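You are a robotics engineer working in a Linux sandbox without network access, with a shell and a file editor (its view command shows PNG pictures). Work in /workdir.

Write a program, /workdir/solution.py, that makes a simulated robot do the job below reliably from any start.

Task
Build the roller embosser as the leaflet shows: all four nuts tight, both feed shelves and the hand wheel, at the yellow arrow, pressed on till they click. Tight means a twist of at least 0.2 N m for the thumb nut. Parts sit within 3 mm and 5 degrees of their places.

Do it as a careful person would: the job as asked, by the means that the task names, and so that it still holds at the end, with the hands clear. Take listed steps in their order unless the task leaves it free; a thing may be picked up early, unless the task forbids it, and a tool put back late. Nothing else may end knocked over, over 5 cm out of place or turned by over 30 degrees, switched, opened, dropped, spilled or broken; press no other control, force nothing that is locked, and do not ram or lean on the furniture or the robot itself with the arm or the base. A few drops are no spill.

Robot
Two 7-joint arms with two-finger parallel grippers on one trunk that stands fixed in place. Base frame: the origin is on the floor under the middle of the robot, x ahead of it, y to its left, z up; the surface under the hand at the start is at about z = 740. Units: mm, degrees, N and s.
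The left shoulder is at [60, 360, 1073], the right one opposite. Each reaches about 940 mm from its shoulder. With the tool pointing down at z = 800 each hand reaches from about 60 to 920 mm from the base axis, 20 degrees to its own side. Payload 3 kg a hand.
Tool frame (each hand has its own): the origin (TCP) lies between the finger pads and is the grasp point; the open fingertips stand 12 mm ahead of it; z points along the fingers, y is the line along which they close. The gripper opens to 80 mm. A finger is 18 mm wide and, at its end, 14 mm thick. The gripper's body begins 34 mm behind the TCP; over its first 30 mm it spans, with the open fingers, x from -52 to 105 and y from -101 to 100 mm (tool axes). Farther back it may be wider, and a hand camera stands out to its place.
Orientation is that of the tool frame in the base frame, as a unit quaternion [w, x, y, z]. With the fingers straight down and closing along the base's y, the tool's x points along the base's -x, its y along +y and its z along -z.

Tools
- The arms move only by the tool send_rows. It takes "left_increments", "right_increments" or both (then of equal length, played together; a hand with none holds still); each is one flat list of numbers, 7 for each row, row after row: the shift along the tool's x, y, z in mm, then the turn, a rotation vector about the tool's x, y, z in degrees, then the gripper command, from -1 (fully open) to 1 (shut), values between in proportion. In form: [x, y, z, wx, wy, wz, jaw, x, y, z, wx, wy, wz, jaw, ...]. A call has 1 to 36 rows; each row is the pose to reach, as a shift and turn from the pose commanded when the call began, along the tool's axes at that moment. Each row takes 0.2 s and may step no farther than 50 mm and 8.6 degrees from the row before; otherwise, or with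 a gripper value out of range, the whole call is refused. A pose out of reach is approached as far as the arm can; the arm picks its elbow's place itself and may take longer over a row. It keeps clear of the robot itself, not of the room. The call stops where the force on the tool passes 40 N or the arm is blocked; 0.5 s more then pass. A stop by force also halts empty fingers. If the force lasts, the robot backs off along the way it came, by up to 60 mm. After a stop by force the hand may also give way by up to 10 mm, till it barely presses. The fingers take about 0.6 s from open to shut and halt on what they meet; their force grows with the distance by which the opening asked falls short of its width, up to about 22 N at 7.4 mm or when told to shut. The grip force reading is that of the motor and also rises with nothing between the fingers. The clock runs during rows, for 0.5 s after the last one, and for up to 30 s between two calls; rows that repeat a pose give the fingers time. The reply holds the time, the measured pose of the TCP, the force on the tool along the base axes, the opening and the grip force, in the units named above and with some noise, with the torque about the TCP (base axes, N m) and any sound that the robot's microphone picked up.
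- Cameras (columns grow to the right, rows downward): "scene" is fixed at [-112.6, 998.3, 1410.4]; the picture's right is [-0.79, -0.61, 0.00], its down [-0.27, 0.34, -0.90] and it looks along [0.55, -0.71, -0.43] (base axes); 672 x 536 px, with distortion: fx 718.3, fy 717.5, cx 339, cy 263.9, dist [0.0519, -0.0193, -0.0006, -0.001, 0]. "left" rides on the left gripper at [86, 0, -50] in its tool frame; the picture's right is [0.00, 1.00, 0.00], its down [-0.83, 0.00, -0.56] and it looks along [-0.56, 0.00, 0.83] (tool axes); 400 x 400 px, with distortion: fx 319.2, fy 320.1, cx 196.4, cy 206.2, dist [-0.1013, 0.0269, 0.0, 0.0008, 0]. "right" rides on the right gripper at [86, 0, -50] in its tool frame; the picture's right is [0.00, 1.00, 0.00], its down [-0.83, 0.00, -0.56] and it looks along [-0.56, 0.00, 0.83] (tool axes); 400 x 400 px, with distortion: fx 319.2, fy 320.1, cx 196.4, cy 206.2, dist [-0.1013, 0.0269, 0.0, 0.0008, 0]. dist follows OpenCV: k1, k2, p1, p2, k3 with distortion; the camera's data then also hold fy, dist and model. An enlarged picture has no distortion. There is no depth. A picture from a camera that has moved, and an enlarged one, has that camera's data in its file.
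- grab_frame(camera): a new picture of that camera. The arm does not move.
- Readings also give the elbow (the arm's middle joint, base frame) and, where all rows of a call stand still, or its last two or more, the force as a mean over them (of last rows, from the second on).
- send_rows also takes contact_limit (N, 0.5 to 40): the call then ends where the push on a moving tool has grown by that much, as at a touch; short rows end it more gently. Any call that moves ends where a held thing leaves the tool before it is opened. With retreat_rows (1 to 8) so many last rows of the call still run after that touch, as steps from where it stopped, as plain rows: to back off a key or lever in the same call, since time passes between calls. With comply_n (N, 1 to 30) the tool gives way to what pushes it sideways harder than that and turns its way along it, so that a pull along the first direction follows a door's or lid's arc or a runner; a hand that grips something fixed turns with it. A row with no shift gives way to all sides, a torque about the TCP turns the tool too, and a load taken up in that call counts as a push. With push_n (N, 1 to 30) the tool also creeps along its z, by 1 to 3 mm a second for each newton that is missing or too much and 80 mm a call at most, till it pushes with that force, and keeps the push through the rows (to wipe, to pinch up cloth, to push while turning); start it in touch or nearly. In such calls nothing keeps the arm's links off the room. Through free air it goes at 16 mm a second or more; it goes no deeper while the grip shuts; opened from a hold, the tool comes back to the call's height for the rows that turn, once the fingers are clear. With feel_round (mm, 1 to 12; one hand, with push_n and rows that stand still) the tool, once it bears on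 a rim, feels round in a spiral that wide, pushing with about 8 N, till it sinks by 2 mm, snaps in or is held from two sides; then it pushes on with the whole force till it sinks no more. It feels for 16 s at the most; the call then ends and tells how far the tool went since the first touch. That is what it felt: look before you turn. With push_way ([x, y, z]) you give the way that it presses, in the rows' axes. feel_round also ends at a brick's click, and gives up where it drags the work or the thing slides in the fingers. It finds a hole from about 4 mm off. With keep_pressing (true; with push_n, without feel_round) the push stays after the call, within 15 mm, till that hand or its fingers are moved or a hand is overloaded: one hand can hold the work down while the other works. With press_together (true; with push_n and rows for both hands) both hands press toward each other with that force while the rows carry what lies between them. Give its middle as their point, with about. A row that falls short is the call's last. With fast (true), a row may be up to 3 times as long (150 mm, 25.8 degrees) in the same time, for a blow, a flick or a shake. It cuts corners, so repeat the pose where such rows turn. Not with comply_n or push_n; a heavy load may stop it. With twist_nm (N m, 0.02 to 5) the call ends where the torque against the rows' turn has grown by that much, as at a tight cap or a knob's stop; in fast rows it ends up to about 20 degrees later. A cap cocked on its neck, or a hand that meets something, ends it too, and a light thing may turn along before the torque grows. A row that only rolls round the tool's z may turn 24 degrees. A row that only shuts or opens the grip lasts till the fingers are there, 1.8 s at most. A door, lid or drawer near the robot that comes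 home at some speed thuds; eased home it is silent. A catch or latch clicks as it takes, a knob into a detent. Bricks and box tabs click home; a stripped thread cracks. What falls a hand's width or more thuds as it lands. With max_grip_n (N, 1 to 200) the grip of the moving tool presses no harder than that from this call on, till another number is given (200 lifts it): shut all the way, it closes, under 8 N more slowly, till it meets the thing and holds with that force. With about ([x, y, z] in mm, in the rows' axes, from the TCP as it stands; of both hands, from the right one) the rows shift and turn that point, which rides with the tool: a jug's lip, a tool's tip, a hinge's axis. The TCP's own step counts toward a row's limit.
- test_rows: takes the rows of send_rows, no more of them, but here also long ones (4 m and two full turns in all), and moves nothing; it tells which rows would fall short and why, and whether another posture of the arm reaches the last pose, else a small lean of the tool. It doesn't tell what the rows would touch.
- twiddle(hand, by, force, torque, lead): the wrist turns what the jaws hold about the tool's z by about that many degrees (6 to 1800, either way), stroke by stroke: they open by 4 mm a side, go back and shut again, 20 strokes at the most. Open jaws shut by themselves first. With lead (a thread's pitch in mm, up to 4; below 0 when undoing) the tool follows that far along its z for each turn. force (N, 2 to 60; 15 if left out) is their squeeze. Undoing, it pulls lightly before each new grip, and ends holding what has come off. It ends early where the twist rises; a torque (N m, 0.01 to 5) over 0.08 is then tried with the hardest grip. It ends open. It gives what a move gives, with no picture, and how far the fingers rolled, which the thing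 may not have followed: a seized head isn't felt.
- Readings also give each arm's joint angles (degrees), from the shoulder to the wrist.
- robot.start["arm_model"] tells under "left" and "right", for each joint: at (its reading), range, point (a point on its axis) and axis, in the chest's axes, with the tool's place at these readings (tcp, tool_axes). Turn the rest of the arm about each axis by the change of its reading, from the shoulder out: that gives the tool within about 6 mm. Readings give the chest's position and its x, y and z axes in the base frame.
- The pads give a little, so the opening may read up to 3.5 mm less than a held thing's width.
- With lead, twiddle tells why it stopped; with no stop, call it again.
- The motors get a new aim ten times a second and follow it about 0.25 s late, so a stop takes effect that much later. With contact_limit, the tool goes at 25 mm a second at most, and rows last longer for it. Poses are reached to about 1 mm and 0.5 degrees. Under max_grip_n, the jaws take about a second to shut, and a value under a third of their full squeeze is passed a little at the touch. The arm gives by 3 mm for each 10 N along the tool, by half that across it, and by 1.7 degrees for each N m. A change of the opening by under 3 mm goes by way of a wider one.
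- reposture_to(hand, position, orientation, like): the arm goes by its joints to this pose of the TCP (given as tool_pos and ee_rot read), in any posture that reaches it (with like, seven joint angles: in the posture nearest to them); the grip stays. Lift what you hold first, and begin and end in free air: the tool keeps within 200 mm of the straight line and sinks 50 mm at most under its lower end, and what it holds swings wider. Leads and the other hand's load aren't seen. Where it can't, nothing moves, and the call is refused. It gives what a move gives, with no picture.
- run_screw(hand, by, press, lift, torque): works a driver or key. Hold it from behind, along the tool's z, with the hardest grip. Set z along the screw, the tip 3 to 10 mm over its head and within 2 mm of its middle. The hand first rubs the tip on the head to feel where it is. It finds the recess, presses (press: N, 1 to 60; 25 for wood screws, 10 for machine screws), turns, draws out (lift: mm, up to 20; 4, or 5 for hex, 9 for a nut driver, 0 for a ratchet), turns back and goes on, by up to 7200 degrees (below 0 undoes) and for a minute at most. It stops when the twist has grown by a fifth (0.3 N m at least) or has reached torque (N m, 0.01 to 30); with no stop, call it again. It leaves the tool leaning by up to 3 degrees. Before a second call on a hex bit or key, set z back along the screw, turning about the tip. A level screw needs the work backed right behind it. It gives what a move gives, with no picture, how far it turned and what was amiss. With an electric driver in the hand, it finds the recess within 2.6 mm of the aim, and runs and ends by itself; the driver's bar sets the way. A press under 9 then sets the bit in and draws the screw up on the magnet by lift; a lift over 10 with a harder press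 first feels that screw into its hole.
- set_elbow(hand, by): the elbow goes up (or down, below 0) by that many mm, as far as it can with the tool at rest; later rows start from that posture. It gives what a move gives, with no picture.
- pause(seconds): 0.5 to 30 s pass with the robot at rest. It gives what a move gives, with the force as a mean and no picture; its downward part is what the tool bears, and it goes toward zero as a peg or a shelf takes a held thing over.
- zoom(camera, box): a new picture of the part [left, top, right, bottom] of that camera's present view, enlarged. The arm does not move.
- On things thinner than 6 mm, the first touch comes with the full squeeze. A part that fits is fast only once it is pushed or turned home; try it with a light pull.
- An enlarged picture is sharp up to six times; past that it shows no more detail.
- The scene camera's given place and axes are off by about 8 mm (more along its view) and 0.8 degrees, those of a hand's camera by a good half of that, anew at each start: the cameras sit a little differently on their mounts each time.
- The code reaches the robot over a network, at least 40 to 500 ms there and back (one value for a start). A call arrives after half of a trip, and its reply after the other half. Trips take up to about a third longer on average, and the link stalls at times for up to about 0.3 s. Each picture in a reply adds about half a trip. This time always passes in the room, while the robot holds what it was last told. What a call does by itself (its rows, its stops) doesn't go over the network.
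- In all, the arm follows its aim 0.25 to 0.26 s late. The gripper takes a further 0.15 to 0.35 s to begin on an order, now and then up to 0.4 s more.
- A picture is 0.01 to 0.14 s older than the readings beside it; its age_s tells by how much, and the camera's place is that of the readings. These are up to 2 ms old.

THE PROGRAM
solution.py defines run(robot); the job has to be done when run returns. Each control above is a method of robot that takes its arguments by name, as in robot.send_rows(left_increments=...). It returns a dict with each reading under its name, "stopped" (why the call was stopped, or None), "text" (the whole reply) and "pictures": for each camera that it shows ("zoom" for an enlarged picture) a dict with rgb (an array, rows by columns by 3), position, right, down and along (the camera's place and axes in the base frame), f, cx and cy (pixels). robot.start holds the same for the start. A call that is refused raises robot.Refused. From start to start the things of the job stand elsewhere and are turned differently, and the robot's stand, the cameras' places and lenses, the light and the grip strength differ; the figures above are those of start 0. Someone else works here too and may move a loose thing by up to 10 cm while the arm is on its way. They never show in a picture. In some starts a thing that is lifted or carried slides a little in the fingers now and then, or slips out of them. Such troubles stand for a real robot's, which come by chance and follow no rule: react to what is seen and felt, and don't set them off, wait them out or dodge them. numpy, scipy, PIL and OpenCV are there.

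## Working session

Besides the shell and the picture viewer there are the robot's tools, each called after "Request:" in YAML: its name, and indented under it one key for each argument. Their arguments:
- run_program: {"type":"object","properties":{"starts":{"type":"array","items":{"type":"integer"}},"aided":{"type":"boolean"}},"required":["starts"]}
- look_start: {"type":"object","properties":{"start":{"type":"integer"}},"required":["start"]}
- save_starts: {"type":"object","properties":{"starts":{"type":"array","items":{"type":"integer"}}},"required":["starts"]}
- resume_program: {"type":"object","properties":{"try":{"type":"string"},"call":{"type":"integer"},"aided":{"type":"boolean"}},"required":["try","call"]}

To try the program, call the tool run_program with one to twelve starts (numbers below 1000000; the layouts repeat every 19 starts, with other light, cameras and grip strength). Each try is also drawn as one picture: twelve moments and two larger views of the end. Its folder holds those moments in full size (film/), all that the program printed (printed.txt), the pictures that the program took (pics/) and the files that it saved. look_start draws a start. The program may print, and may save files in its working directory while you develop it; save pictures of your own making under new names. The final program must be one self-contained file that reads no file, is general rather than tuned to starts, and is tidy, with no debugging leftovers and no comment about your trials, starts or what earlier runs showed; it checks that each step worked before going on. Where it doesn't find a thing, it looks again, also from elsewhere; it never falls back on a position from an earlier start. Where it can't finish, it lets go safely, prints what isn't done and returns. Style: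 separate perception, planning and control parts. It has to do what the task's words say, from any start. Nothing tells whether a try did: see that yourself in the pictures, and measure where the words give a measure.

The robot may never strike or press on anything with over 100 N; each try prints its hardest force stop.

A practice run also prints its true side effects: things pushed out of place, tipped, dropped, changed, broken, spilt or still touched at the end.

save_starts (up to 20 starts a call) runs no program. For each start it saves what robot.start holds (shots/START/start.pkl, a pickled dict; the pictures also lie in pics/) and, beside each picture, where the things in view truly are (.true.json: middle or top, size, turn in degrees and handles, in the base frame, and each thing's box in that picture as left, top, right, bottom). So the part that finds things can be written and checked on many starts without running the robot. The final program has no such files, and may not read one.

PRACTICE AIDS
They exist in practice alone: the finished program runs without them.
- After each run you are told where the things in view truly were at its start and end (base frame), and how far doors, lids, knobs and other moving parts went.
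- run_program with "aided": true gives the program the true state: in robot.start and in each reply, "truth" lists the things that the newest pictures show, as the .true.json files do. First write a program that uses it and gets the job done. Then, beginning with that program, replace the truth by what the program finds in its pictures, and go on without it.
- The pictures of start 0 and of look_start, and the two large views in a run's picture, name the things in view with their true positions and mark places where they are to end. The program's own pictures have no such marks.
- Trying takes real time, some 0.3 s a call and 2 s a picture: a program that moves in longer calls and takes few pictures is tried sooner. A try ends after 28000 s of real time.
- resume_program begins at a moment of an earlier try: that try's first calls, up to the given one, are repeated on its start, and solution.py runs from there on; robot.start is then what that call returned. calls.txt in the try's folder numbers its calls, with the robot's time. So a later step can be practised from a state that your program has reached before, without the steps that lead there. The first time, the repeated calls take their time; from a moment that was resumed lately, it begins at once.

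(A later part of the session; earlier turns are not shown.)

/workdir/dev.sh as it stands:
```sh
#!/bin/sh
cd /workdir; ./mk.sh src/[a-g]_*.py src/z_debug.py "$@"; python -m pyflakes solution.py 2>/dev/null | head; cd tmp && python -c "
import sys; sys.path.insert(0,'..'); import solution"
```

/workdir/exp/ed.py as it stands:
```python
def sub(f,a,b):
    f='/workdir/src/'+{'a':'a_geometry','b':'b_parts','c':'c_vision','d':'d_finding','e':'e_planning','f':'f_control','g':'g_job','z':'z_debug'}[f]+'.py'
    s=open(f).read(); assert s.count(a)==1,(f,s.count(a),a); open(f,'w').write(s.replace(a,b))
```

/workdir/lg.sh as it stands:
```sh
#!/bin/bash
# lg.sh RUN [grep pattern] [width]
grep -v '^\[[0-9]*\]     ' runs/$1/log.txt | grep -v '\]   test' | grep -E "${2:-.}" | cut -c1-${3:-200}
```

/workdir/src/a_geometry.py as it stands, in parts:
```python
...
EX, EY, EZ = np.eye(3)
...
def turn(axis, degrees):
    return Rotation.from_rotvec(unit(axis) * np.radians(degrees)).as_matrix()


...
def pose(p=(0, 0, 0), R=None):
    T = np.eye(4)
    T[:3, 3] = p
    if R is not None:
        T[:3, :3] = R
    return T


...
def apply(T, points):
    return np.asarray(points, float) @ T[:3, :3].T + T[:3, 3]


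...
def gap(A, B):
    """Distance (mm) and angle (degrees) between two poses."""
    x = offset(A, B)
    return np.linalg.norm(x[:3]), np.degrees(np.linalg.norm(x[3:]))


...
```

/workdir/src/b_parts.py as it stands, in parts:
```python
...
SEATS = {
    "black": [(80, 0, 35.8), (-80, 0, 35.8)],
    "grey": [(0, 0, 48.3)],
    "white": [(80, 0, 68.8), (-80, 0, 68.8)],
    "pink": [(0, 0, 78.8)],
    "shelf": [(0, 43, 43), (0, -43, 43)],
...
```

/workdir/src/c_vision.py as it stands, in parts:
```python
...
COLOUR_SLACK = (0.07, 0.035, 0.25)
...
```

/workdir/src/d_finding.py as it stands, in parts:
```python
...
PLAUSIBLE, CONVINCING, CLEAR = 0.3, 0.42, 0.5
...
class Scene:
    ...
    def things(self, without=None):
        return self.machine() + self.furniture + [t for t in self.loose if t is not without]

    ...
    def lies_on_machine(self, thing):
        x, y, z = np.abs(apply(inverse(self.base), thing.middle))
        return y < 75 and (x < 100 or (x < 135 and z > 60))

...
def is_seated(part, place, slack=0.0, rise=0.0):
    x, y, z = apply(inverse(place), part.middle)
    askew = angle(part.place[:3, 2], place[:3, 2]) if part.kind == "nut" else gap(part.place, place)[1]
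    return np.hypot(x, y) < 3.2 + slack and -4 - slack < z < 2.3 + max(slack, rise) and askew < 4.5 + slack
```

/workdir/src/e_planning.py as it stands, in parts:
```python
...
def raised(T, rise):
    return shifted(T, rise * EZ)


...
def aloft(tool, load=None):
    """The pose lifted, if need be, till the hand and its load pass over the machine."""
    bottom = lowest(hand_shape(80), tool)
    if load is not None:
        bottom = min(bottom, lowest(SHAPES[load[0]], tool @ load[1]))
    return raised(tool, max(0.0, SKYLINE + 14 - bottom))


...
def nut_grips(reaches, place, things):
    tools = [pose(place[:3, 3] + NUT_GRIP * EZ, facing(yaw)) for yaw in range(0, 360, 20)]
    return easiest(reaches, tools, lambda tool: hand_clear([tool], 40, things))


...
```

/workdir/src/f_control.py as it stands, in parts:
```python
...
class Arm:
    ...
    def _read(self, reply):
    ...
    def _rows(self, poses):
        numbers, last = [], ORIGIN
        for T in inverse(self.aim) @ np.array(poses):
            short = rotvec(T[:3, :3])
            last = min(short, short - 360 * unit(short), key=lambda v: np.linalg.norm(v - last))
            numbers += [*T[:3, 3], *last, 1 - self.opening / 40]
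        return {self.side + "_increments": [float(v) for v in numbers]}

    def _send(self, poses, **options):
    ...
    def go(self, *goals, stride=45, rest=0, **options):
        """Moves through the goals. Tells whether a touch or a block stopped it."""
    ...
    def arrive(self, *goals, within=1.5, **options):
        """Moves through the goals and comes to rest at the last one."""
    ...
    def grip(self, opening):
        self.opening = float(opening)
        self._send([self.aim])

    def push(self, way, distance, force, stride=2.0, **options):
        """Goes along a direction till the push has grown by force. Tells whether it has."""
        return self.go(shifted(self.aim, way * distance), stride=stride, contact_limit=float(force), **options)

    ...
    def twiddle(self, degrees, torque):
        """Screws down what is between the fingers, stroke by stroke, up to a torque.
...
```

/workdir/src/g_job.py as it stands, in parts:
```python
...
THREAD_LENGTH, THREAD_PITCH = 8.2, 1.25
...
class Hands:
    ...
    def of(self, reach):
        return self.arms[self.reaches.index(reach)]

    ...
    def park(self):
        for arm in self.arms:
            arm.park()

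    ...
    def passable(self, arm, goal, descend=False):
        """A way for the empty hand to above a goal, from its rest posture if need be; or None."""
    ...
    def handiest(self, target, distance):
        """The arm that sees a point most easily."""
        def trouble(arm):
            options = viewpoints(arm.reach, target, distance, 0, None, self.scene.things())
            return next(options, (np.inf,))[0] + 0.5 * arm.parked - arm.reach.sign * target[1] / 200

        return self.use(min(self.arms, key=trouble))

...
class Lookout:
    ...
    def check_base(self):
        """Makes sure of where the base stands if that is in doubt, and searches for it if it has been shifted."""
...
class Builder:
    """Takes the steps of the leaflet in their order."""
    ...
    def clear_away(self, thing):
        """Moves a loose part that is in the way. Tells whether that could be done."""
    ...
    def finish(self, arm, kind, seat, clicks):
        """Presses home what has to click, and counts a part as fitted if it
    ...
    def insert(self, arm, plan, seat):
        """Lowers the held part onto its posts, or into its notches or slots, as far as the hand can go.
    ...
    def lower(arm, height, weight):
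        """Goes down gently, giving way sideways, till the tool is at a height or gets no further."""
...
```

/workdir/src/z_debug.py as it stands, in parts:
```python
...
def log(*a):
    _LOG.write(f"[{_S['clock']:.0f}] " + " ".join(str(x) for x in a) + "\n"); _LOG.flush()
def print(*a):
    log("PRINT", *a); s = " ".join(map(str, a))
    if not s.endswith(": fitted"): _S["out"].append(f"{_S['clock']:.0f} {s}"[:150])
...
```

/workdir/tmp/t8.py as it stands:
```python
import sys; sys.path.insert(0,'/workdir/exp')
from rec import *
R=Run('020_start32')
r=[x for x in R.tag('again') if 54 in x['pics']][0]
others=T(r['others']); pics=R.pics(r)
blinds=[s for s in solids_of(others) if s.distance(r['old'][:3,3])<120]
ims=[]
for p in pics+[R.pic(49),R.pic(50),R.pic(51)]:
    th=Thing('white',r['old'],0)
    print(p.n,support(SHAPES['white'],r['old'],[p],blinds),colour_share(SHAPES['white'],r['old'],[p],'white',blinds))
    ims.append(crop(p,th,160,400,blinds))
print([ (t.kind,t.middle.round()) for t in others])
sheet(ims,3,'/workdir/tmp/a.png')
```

```bash
cd /workdir; ls -la runs | tail -5; ls runs/021* 2>/dev/null; df -h . /tmp | cat; free -m; wc -l solution.py; python -m py_compile solution.py && echo ok
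```

```text
drwxr-xr-x  4 agent agent 4096 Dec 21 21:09 020_start32
drwxr-xr-x  4 agent agent 4096 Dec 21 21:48 020_start33
drwxr-xr-x  4 agent agent 4096 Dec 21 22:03 021_start25
drwxr-xr-x  4 agent agent 4096 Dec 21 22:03 021_start30
drwxr-xr-x  4 agent agent 4096 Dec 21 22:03 021_start33
runs/021_start25:
log.txt
pics
printed.txt
rec.pkl
solution.py

runs/021_start30:
log.txt
pics
printed.txt
rec.pkl
solution.py

runs/021_start33:
log.txt
pics
printed.txt
rec.pkl
solution.py
Filesystem      Size  Used Avail Use% Mounted on
/dev/vda        252G  2.4G   79G   3% /
/dev/vda        252G  2.4G   79G   3% /
               total        used        free      shared  buff/cache   available
Mem:            3991         396        3554          13         304        3595
Swap:              0           0           0
2423 solution.py
ok
```

```bash
cd /workdir; for s in 25 30 33; do echo == $s; cat runs/021_start$s/printed.txt | tail -5; tail -3 runs/021_start$s/log.txt | cut -c1-250; ls runs/021_start$s/pics | wc -l; done
```

```text
== 25
[106]     send r 1  [499.7, -64.4, 900.8] F [0.9, -0.2, -0.5] w 79.9  j   
[109]     send r 11  [508.9, -63.9, 900.2] F [0.2, -0.5, 0.2] w 79.9  j [5, 14, 27, 129, -11, 38, -73]  
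[110]     send r 1  [509.0, -63.9, 900.3] F [0.4, 0.0, -0.1] w 79.9  j   
38
== 30
[94]     send r 1  [467.3, -112.7, 901.4] F [-0.4, -0.1, -0.6] w 80.0  j   
[97]     send r 11  [476.2, -114.0, 901.5] F [0.2, -0.2, 0.6] w 80.0  j [5, 6, 25, 140, -4, 34, -77]  
[98]     send r 1  [476.3, -114.0, 901.5] F [0.4, -1.1, 0.8] w 80.0  j   
38
== 33
[110]     send r 1  [488.2, -63.1, 899.3] F [-0.1, -0.1, -0.1] w 79.8  j   
[114]     send r 11  [496.6, -64.8, 901.4] F [0.8, -0.4, 0.0] w 79.8  j [6, 12, 26, 131, -9, 37, -74]  
[115]     send r 1  [496.6, -64.9, 901.4] F [1.3, 0.4, 0.4] w 79.8  j   
38
```

Request:
run_program:
  starts: [34,35,36]
  aided: true

```text
start 34: the program ran to its end; ended at 930 s after 449 calls; force stops 0; side effects: none; picture: runs/022_start34/film.png
truly, at the start (base frame, mm): embosser base middle [557.0, -76.0, 800.0], turned -177.0 degrees; black foot block middle [748.0, 223.0, 766.0], turned 150.0 degrees; white bearing block middle [834.0, 190.0, 755.0], turned -24.0 degrees; red pressure block middle [791.0, 384.0, 746.0], turned 139.0 degrees; black foot block middle [654.0, 205.0, 766.0], turned -91.0 degrees; white bearing block middle [544.0, 250.0, 763.0], turned -6.0 degrees; red pressure block middle [469.0, 200.0, 750.0], turned -175.0 degrees; grey rubber roller middle [509.0, -371.0, 767.0], turned -173.0 degrees; pink star roller middle [575.0, -374.0, 767.0], turned -173.0 degrees; bridge plate middle [740.0, -344.0, 762.0], turned -83.0 degrees; cream feed shelf middle [513.0, 372.0, 777.0], turned -40.0 degrees; cream feed shelf middle [504.0, 85.0, 777.0], turned -74.0 degrees; thumb nut middle [754.0, 77.0, 752.0], turned -64.0 degrees; thumb nut middle [707.0, 151.0, 756.0], turned -115.0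 degrees; thumb nut middle [648.0, 125.0, 756.0], turned 90.0 degrees; thumb nut middle [592.0, 125.0, 756.0], turned 90.0 degrees
truly, at the end (base frame, mm): embosser base middle [555.0, -76.0, 800.0], turned -177.0 degrees; black foot block middle [748.0, 223.0, 766.0], turned 150.0 degrees; white bearing block middle [834.0, 190.0, 755.0], turned -24.0 degrees; red pressure block middle [791.0, 384.0, 746.0], turned 139.0 degrees; black foot block middle [654.0, 205.0, 766.0], turned -91.0 degrees; white bearing block middle [544.0, 250.0, 763.0], turned -6.0 degrees; red pressure block middle [469.0, 200.0, 750.0], turned -175.0 degrees; grey rubber roller middle [509.0, -371.0, 767.0], turned -173.0 degrees; pink star roller middle [575.0, -374.0, 767.0], turned -173.0 degrees; bridge plate middle [740.0, -344.0, 762.0], turned -83.0 degrees; cream feed shelf middle [513.0, 372.0, 777.0], turned -40.0 degrees; cream feed shelf middle [504.0, 85.0, 777.0], turned -74.0 degrees; thumb nut middle [754.0, 77.0, 752.0], turned -64.0 degrees; thumb nut middle [707.0, 151.0, 756.0], turned -115.0 degrees; thumb nut middle [474.0, -53.0, 852.0], turned 71.0 degrees; thumb nut middle [592.0, 125.0, 756.0], turned 90.0 degrees
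930 The embosser is built. | 930s sim, 918s real, 86 pics

start 35: the program ran to its end; ended at 932 s after 444 calls; force stops 0; side effects: none; picture: runs/022_start35/film.png
truly, at the start (base frame, mm): embosser base middle [559.0, -53.0, 800.0], turned 103.0 degrees; black foot block middle [605.0, 423.0, 758.0], turned -75.0 degrees; white bearing block middle [709.0, 176.0, 763.0], turned -5.0 degrees; red pressure block middle [803.0, 257.0, 746.0], turned 122.0 degrees; black foot block middle [890.0, 351.0, 758.0], turned 14.0 degrees; white bearing block middle [570.0, 265.0, 763.0], turned -60.0 degrees; red pressure block middle [686.0, 333.0, 754.0], turned 74.0 degrees; grey rubber roller middle [469.0, -342.0, 767.0], turned -175.0 degrees; pink star roller middle [535.0, -347.0, 767.0], turned -175.0 degrees; bridge plate middle [682.0, -412.0, 762.0], turned 174.0 degrees; cream feed shelf middle [442.0, 345.0, 777.0], turned 90.0 degrees; cream feed shelf middle [434.0, 150.0, 781.0], turned 112.0 degrees; thumb nut middle [743.0, -63.0, 748.0], turned 97.0 degrees; thumb nut middle [666.0, 151.0, 756.0], turned -87.0 degrees; thumb nut middle [598.0, 125.0, 756.0], turned 90.0 degrees; thumb nut middle [517.0, 121.0, 756.0], turned 116.0 degrees
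truly, at the end (base frame, mm): embosser base middle [564.0, -39.0, 800.0], turned 97.0 degrees; black foot block middle [605.0, 423.0, 758.0], turned -75.0 degrees; white bearing block middle [709.0, 176.0, 763.0], turned -5.0 degrees; red pressure block middle [803.0, 257.0, 746.0], turned 122.0 degrees; black foot block middle [890.0, 351.0, 758.0], turned 14.0 degrees; white bearing block middle [570.0, 265.0, 763.0], turned -60.0 degrees; red pressure block middle [686.0, 333.0, 754.0], turned 74.0 degrees; grey rubber roller middle [469.0, -342.0, 767.0], turned -175.0 degrees; pink star roller middle [535.0, -347.0, 767.0], turned -175.0 degrees; bridge plate middle [682.0, -412.0, 762.0], turned 174.0 degrees; cream feed shelf middle [442.0, 345.0, 777.0], turned 90.0 degrees; cream feed shelf middle [434.0, 150.0, 781.0], turned 112.0 degrees; thumb nut middle [743.0, -63.0, 748.0], turned 97.0 degrees; thumb nut middle [580.0, 44.0, 852.0], turned -151.0 degrees; thumb nut middle [598.0, 125.0, 756.0], turned 90.0 degrees; thumb nut middle [517.0, 121.0, 756.0], turned 116.0 degrees
932 The embosser is built. | 932s sim, 913s real, 86 pics

start 36: the program ran to its end; ended at 1093 s after 441 calls; force stops 0; side effects: none; picture: runs/022_start36/film.png
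truly, at the start (base frame, mm): embosser base middle [560.0, -42.0, 800.0], turned 98.0 degrees; black foot block middle [523.0, 420.0, 758.0], turned 95.0 degrees; white bearing block middle [390.0, 264.0, 763.0], turned -81.0 degrees; red pressure block middle [667.0, 256.0, 754.0], turned 0.0 degrees; black foot block middle [387.0, 36.0, 758.0], turned -48.0 degrees; white bearing block middle [775.0, 259.0, 755.0], turned -51.0 degrees; red pressure block middle [554.0, 279.0, 754.0], turned -71.0 degrees; grey rubber roller middle [411.0, -310.0, 767.0], turned -180.0 degrees; pink star roller middle [476.0, -321.0, 767.0], turned -180.0 degrees; bridge plate middle [707.0, -354.0, 761.0], turned 175.0 degrees; cream feed shelf middle [398.0, 370.0, 777.0], turned -78.0 degrees; cream feed shelf middle [436.0, 191.0, 781.0], turned 8.0 degrees; thumb nut middle [719.0, -61.0, 748.0], turned 64.0 degrees; thumb nut middle [593.0, 144.0, 756.0], turned -172.0 degrees; thumb nut middle [564.0, 212.0, 756.0], turned 74.0 degrees; thumb nut middle [526.0, 115.0, 756.0], turned 158.0 degrees
truly, at the end (base frame, mm): embosser base middle [564.0, -32.0, 800.0], turned 91.0 degrees; black foot block middle [523.0, 420.0, 758.0], turned 95.0 degrees; white bearing block middle [390.0, 264.0, 763.0], turned -81.0 degrees; red pressure block middle [667.0, 256.0, 754.0], turned 0.0 degrees; black foot block middle [387.0, 36.0, 758.0], turned -48.0 degrees; white bearing block middle [775.0, 259.0, 755.0], turned -51.0 degrees; red pressure block middle [554.0, 279.0, 754.0], turned -71.0 degrees; grey rubber roller middle [411.0, -310.0, 767.0], turned -180.0 degrees; pink star roller middle [476.0, -321.0, 767.0], turned -180.0 degrees; bridge plate middle [707.0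, -354.0, 761.0], turned 175.0 degrees; cream feed shelf middle [398.0, 370.0, 777.0], turned -78.0 degrees; cream feed shelf middle [436.0, 191.0, 781.0], turned 8.0 degrees; thumb nut middle [719.0, -61.0, 748.0], turned 64.0 degrees; thumb nut middle [537.0, 48.0, 852.0], turned 179.0 degrees; thumb nut middle [564.0, 212.0, 756.0], turned 74.0 degrees; thumb nut middle [526.0, 115.0, 756.0], turned 158.0 degrees
1093 The embosser is built. | 1093s sim, 980s real, 86 pics
```

```bash
cd /workdir; for s in 34 35 36; do echo == $s; ./lg.sh 022_start$s '\] X ' 900 | sed -E "s/the twist at the wrist rose to the torque asked for/OK/; s/\.0([],)])/\1/g; s/'//g"; done
```

```text
== 34
[460] X start (86, (-177, [556, -75]))
[476] X tw 120 0.09 20 (81, (-177, [556, -75])) OK [rolled: 0.0, strokes: 2]
[493] X tw 120 0.12 20 (81, (-177, [556, -75])) OK [rolled: 1.0, strokes: 2]
[510] X tw 120 0.15 20 (80, (-177, [556, -75])) OK [rolled: 2.0, strokes: 2]
[527] X tw 120 0.2 20 (75, (-177, [556, -75])) OK [rolled: 2.0, strokes: 2]
[546] X tw 120 0.25 20 (71, (-177, [556, -75])) OK [rolled: 11.0, strokes: 2]
[563] X tw 120 0.25 20 (71, (-177, [556, -75])) OK [rolled: 11.0, strokes: 2]
[579] X tw 120 0.25 20 (71, (-177, [556, -75])) OK [rolled: 11.0, strokes: 2]
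[598] X tw 120 0.3 20 (71, (-177, [556, -75])) OK [rolled: 63.0, strokes: 2]
[624] X tw 120 0.3 20 (71, (-177, [556, -75]))  [rolled: 120.0, strokes: 3]
[638] X tw -60 1.0 40 (131, (-177, [556, -75]))  [rolled: -60.0, strokes: 1]
[659] X tw 240 0.25 20 (73, (-177, [556, -75])) OK [rolled: 56.0, strokes: 2]
[668] X tw -60 1.0 40 (134, (-177, [556, -76]))  [rolled: -60.0, strokes: 1]
[690] X tw 240 0.25 20 (73, (-177, [556, -76])) OK [rolled: 56.0, strokes: 2]
[700] X tw -60 1.0 40 (133, (-177, [556, -76]))  [rolled: -60.0, strokes: 1]
[727] X tw 240 0.25 10 (79, (-178, [555, -75]))  [rolled: 240.0, strokes: 3]
[738] X tw -60 1.0 40 (141, (-177, [555, -76]))  [rolled: -60.0, strokes: 1]
[772] X tw 240 0.3 20 (71, (-177, [554, -75])) OK [rolled: 207.0, strokes: 4]
[783] X tw -60 1.0 40 (131, (-177, [555, -75]))  [rolled: -60.0, strokes: 1]
[805] X tw 240 0.09 20 (88, (-177, [555, -76])) OK [rolled: 46.0, strokes: 2]
[918] X static [(0.14, 87), (0.17, 86), (0.15, 85), (0.17, 85), (0.13, 85), (0.06, 85), (0.1, 85), (0.04, 85), (-0.01, 85), (-0.04, 85), (-0.05, 85), (-0.14, 85), (-0.18, 86), (0.04, 86), (0.17, 85), (0.2, 84), (0.2, 82), (0.2, 81), (0.21, 80), (0.24, 78), (0.23, 77), (0.26, 76), (0.22, 74), (0.28, 73), (0.27, 71), (0.49, 71), (0.65, 71), (0.62, 71), (0.54, 71), (0.52, 71), (0.46, 71), (0.48, 71), (0.43, 71), (0.4, 71), (0.38, 71), (0.32, 71)] 25.1
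[920] X open (71, (-177, [555, -76]))
== 35
[436] X start (-130, (104, [558, -51]))
[451] X tw 120 0.09 20 (-133, (104, [558, -51])) OK [rolled: 0.0, strokes: 2]
[467] X tw 120 0.12 20 (-133, (104, [558, -51])) OK [rolled: 1.0, strokes: 2]
[484] X tw 120 0.15 20 (-138, (104, [558, -50])) OK [rolled: 32.0, strokes: 2]
[496] X tw 120 0.2 20 (-145, (104, [558, -50]))  [rolled: 120.0, strokes: 2]
[519] X tw 120 0.25 20 (-145, (104, [557, -50]))  [rolled: 120.0, strokes: 3]
[541] X tw 120 0.25 20 (-145, (104, [557, -50]))  [rolled: 120.0, strokes: 3]
[564] X tw 120 0.25 20 (-145, (104, [557, -49]))  [rolled: 120.0, strokes: 3]
[587] X tw 120 0.3 20 (-146, (104, [557, -49]))  [rolled: 120.0, strokes: 3]
[610] X tw 120 0.3 20 (-146, (103, [557, -49]))  [rolled: 120.0, strokes: 3]
[623] X tw -60 1.0 40 (-83, (103, [557, -49]))  [rolled: -60.0, strokes: 1]
[664] X tw 240 0.25 20 (-146, (103, [557, -48])) OK [rolled: 190.0, strokes: 5]
[675] X tw -60 1.0 40 (-84, (103, [557, -48]))  [rolled: -60.0, strokes: 1]
[708] X tw 240 0.25 20 (-146, (103, [557, -48])) OK [rolled: 222.0, strokes: 4]
[719] X tw -60 1.0 40 (-83, (103, [557, -48]))  [rolled: -60.0, strokes: 1]
[745] X tw 240 0.25 10 (-134, (103, [557, -47]))  [rolled: 240.0, strokes: 3]
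[756] X tw -60 1.0 40 (-82, (103, [557, -47]))  [rolled: -60.0, strokes: 1]
[781] X tw 240 0.3 20 (-146, (103, [557, -46]))  [rolled: 240.0, strokes: 3]
[792] X tw -60 1.0 40 (-83, (103, [557, -46]))  [rolled: -60.0, strokes: 1]
[811] X tw 240 0.09 20 (-130, (103, [557, -46])) OK [rolled: 42.0, strokes: 2]
[921] X static [(0.01, -130), (-0.02, -130), (-0.04, -130), (-0.05, -130), (-0.17, -130), (-0.11, -130), (-0.01, -130), (0.12, -130), (0.16, -131), (0.21, -132), (0.17, -134), (0.2, -135), (0.23, -136), (0.23, -137), (0.19, -138), (0.29, -140), (0.29, -141), (0.26, -142), (0.26, -144), (0.23, -145), (0.33, -146), (0.35, -146), (0.33, -146), (0.3, -146), (0.35, -146), (0.31, -147), (0.3, -147), (0.27, -147), (0.32, -147), (0.26, -147), (0.24, -147), (0.21, -148), (0.15, -148), (0.2, -148), (0.21, -148), (0, -151)] 18.7
[923] X open (-151, (97, [564, -39]))
== 36
[537] X start (-165, (98, [559, -40]))
[554] X tw 120 0.09 20 (-158, (98, [559, -40])) OK [rolled: 1.0, strokes: 2]
[574] X tw 120 0.12 20 (-161, (98, [559, -40])) OK [rolled: 17.0, strokes: 2]
[594] X tw 120 0.15 20 (-165, (98, [559, -40])) OK [rolled: 22.0, strokes: 2]
[614] X tw 120 0.2 20 (-172, (98, [559, -40])) OK [rolled: 22.0, strokes: 2]
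[636] X tw 120 0.25 20 (-180, (98, [560, -40])) OK [rolled: 60.0, strokes: 2]
[654] X tw 120 0.25 20 (-180, (98, [560, -40])) OK [rolled: 2.0, strokes: 2]
[672] X tw 120 0.25 20 (-180, (98, [560, -40])) OK [rolled: 2.0, strokes: 2]
[688] X tw 120 0.3 20 (180, (98, [559, -40]))  [rolled: 120.0, strokes: 2]
[707] X tw 120 0.3 20 (180, (98, [559, -40]))  [rolled: 120.0, strokes: 2]
[722] X tw -60 1.0 40 (-127, (98, [559, -40]))  [rolled: -60.0, strokes: 1]
[744] X tw 240 0.25 20 (179, (97, [558, -39])) OK [rolled: 64.0, strokes: 3]
[758] X tw -60 1.0 40 (-127, (97, [558, -39]))  [rolled: -60.0, strokes: 1]
[783] X tw 240 0.25 20 (179, (97, [558, -39])) OK [rolled: 122.0, strokes: 3]
[797] X tw -60 1.0 40 (-127, (97, [559, -39]))  [rolled: -60.0, strokes: 1]
[830] X tw 240 0.25 10 (179, (97, [558, -38])) OK [rolled: 64.0, strokes: 4]
[844] X tw -60 1.0 40 (-127, (97, [559, -38]))  [rolled: -60.0, strokes: 1]
[868] X tw 240 0.3 20 (178, (96, [560, -39])) OK [rolled: 86.0, strokes: 3]
[881] X tw -60 1.0 40 (-127, (96, [559, -38]))  [rolled: -60.0, strokes: 1]
[901] X tw 240 0.09 20 (-166, (96, [560, -39])) OK [rolled: 22.0, strokes: 2]
[1077] X static [(0.07, -165), (0.09, -166), (0.12, -167), (0.18, -169), (0.19, -170), (0.19, -171), (0.23, -173), (0.24, -174), (0.25, -176), (0.22, -177), (0.24, -178), (0.28, -180), (0.3, 179), (0.46, 179), (0.54, 179), (0.59, 179), (0.59, 179), (0.53, 178), (0.54, 178), (0.55, 178), (0.52, 178), (0.49, 178), (0.43, 178), (0.45, 178), (0.44, 177), (0.38, 177), (0.39, 177), (0.37, 177), (0.03, 176), (0.01, 175), (0, 179), (0.01, 179), (0.02, 179), (0.02, 179), (-0, 179), (0.01, 179)] 0.0
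[1080] X open (179, (91, [564, -32]))
```

```bash
cd /workdir
python - <<'E'
import sys; sys.path.insert(0,'exp')
from ed import sub
sub('c','''COLOUR_SLACK = (0.07, 0.035, 0.25)
''','''COLOUR_SLACK = (0.07, 0.035, 0.25)
# Pale things lose their tint where the picture is overexposed.
PALE = ("white", "shelf", "board", "leaflet")
''')
sub('c','''                like *= np.clip(0.7 + inside / COLOUR_SLACK[i], 0, 1)
''','''                like *= np.clip(0.7 + inside / COLOUR_SLACK[i], 0, 1)
            if colour in PALE:
                like[(self.rgb.max(2) > 250) & (self.rgb.min(2) > 190)] = 1
''')
sub('g','''        if found is None or found.score < CONVINCING:
''','''        unmoved = found is not None and thing.score > CLEAR and gap(found.place, thing.place)[0] < 4
        if found is None or found.score < (PLAUSIBLE if unmoved else CONVINCING):
''')
sub('g','''        if self.unchecked is not None:
            (seat, clicks), self.unchecked = self.unchecked, None
            return self.finish(self.hands.handiest(apply(self.scene.base, seat[:3, 3]), 190), kind, seat, clicks)
        for stray in [t for t in self.scene.loose if t.kind != kind and self.scene.lies_on_machine(t)]:
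            self.clear_away(stray)
''','''        strays = [t for t in self.scene.loose if self.scene.lies_on_machine(t)]
        if self.unchecked is not None and all(t.kind != kind for t in strays):
            (seat, clicks), self.unchecked = self.unchecked, None
            return self.finish(self.hands.handiest(apply(self.scene.base, seat[:3, 3]), 190), kind, seat, clicks)
        for stray in strays:
            if stray.kind != kind:
                self.clear_away(stray)
''')
sub('g','''        self.scene.loose.remove(thing)
        return arm
''','''        self.scene.loose.remove(thing)
        self.unchecked = None
        return arm
''')
sub('g','''        self.unchecked, clicked = None, self.hands.clicks > clicks
        if not is_seated(part, scene.base @ seat, 3.0 * (clicked or kind == "nut"), THREAD_LENGTH * (kind == "nut")):
            scene.loose.append(part)
''','''        self.unchecked, clicked = (seat, clicks), self.hands.clicks > clicks
        if not is_seated(part, scene.base @ seat, 3.0 * (clicked or kind == "nut"), THREAD_LENGTH * (kind == "nut")):
            scene.loose.append(part)
''')
sub('g','''        self.lookout.base_in_doubt = False
        self.tried.clear()
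''','''        self.unchecked, self.lookout.base_in_doubt = None, False
        self.tried.clear()
''')
sub('g','''                        self.lower(arm, height, weight)
                return
''','''                        self.lower(arm, height, weight)
                if kind in PASS_A_ROLLER:
                    arm.push(np.sign(seat[0, 3]) * scene.base[:3, 0], 3, 2, stride=0.5)
                return
''')
sub('g','''THREAD_LENGTH, THREAD_PITCH''','''# These are let go at the outer end of their play on the posts, lest they land on a roller's rim.
PASS_A_ROLLER = ("white", "red")
THREAD_LENGTH, THREAD_PITCH''')
E
cat > exp/audit2.py <<'E'
_build0 = Builder.build
def _audit(self):
    _build0(self)
    print("BUILT; audit")
    for n, seat in enumerate(SEATS["nut"]):
        self.hands.park(); self.lookout.base_in_doubt = True; self.lookout.check_base()
        for reach, tool in nut_grips(self.hands.reaches, self.scene.base @ pose(seat), self.scene.things()):
            arm = self.hands.of(reach); way = self.hands.passable(arm, tool, descend=True)
            if way is not None: break
        arm.opening = 42.0; arm.arrive(*way); arm.arrive(tool, stride=6, contact_limit=8)
        def yaw():
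            tr = self.robot.grab_frame(camera=arm.side)["truth"]
            m = [t for t in tr if "nut" in t["name"] and np.linalg.norm(np.array(t["centre"]) - tool[:3, 3]) < 25]; b = [t for t in tr if "embosser" in t["name"]]
            return (int(m[0]["yaw"]) if m else None, int(b[0]["yaw"]) if b else None)
        def tw(by, tq, force=20):
            arm.grip(42); arm.arrive(tool)
            r = self.robot.twiddle(hand=arm.side, by=by, force=force, torque=tq, lead=2 if by > 0 else -1.25); arm._read(r); arm.aim, arm.opening = arm.tool, max(arm.width, 39.0)
            log("X", n, "tw", by, tq, force, yaw(), (r["stopped"] or "")[:90], re.findall(r"rolled: \S+", r["text"]))
        def still(): return self.robot.send_rows(**arm._rows([arm.aim] * 2))[arm.side + "_torque"][2]
        def rows(tq):
            arm.grip(42); arm.arrive(tool @ pose(R=turn(EZ, -20))); arm.grip(0); a = arm.aim
            arm._send([a @ pose(R=turn(EZ, 2.5 * k)) for k in range(1, 19)], twist_nm=tq); g, s = gap(a, arm.tool)[1], arm.stopped
            t = still(); arm.grip(42); log("X", n, "rows", tq, yaw(), round(g), t, (s or "")[:70])
        def static(steps):
            arm.grip(42); arm.arrive(tool @ pose(R=turn(EZ, -25)))
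            zero = np.mean([still() for _ in range(3)]); arm.grip(0); out = []
            for k in range(steps):
                arm.go(arm.aim @ pose(R=turn(EZ, 2))); out.append((round(float(still() - zero), 2), yaw()[0]))
                if len(out) > 4 and out[-1][1] == out[-4][1] and max(o[0] for o in out[-4:]) > 0.33: break
            g = self.robot.send_rows(**arm._rows([arm.aim]))[arm.side + "_grip_force"]
            log("X", n, "static", out, arm.width, g); arm.grip(42); log("X", n, "open", yaw())
        log("X", n, "start", yaw())
        try:
            if n == 0: tw(120, 0.3); tw(120, 0.35); tw(120, 0.45); static(17)
            if n == 1: tw(120, 0.45, 40); tw(120, 0.45, 40); static(17)
            if n == 2: rows(0.4); rows(0.5); tw(120, 0.45)
            if n == 3: tw(-25, 1.0, 40); static(28)
        except Setback as e: log("X", n, e)
        arm.grip(42); arm.arrive(aloft(raised(arm.aim, 20)), within=3)
    self.hands.park()
Builder.build = _audit
E
./dev.sh exp/audit2.py; python tmp/t8.py | head -2; grep -h "twid" runs/022_start35/log.txt | head -0; for s in 34 35 36; do grep -h "send . 1  " runs/022_start$s/log.txt | head -0; done
```

```text
54 (0.35262341887439963, 302.5920541934918) 0.9997878670692444
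55 (0.2873254072566932, 292.15166527331246) 0.999478280544281
```

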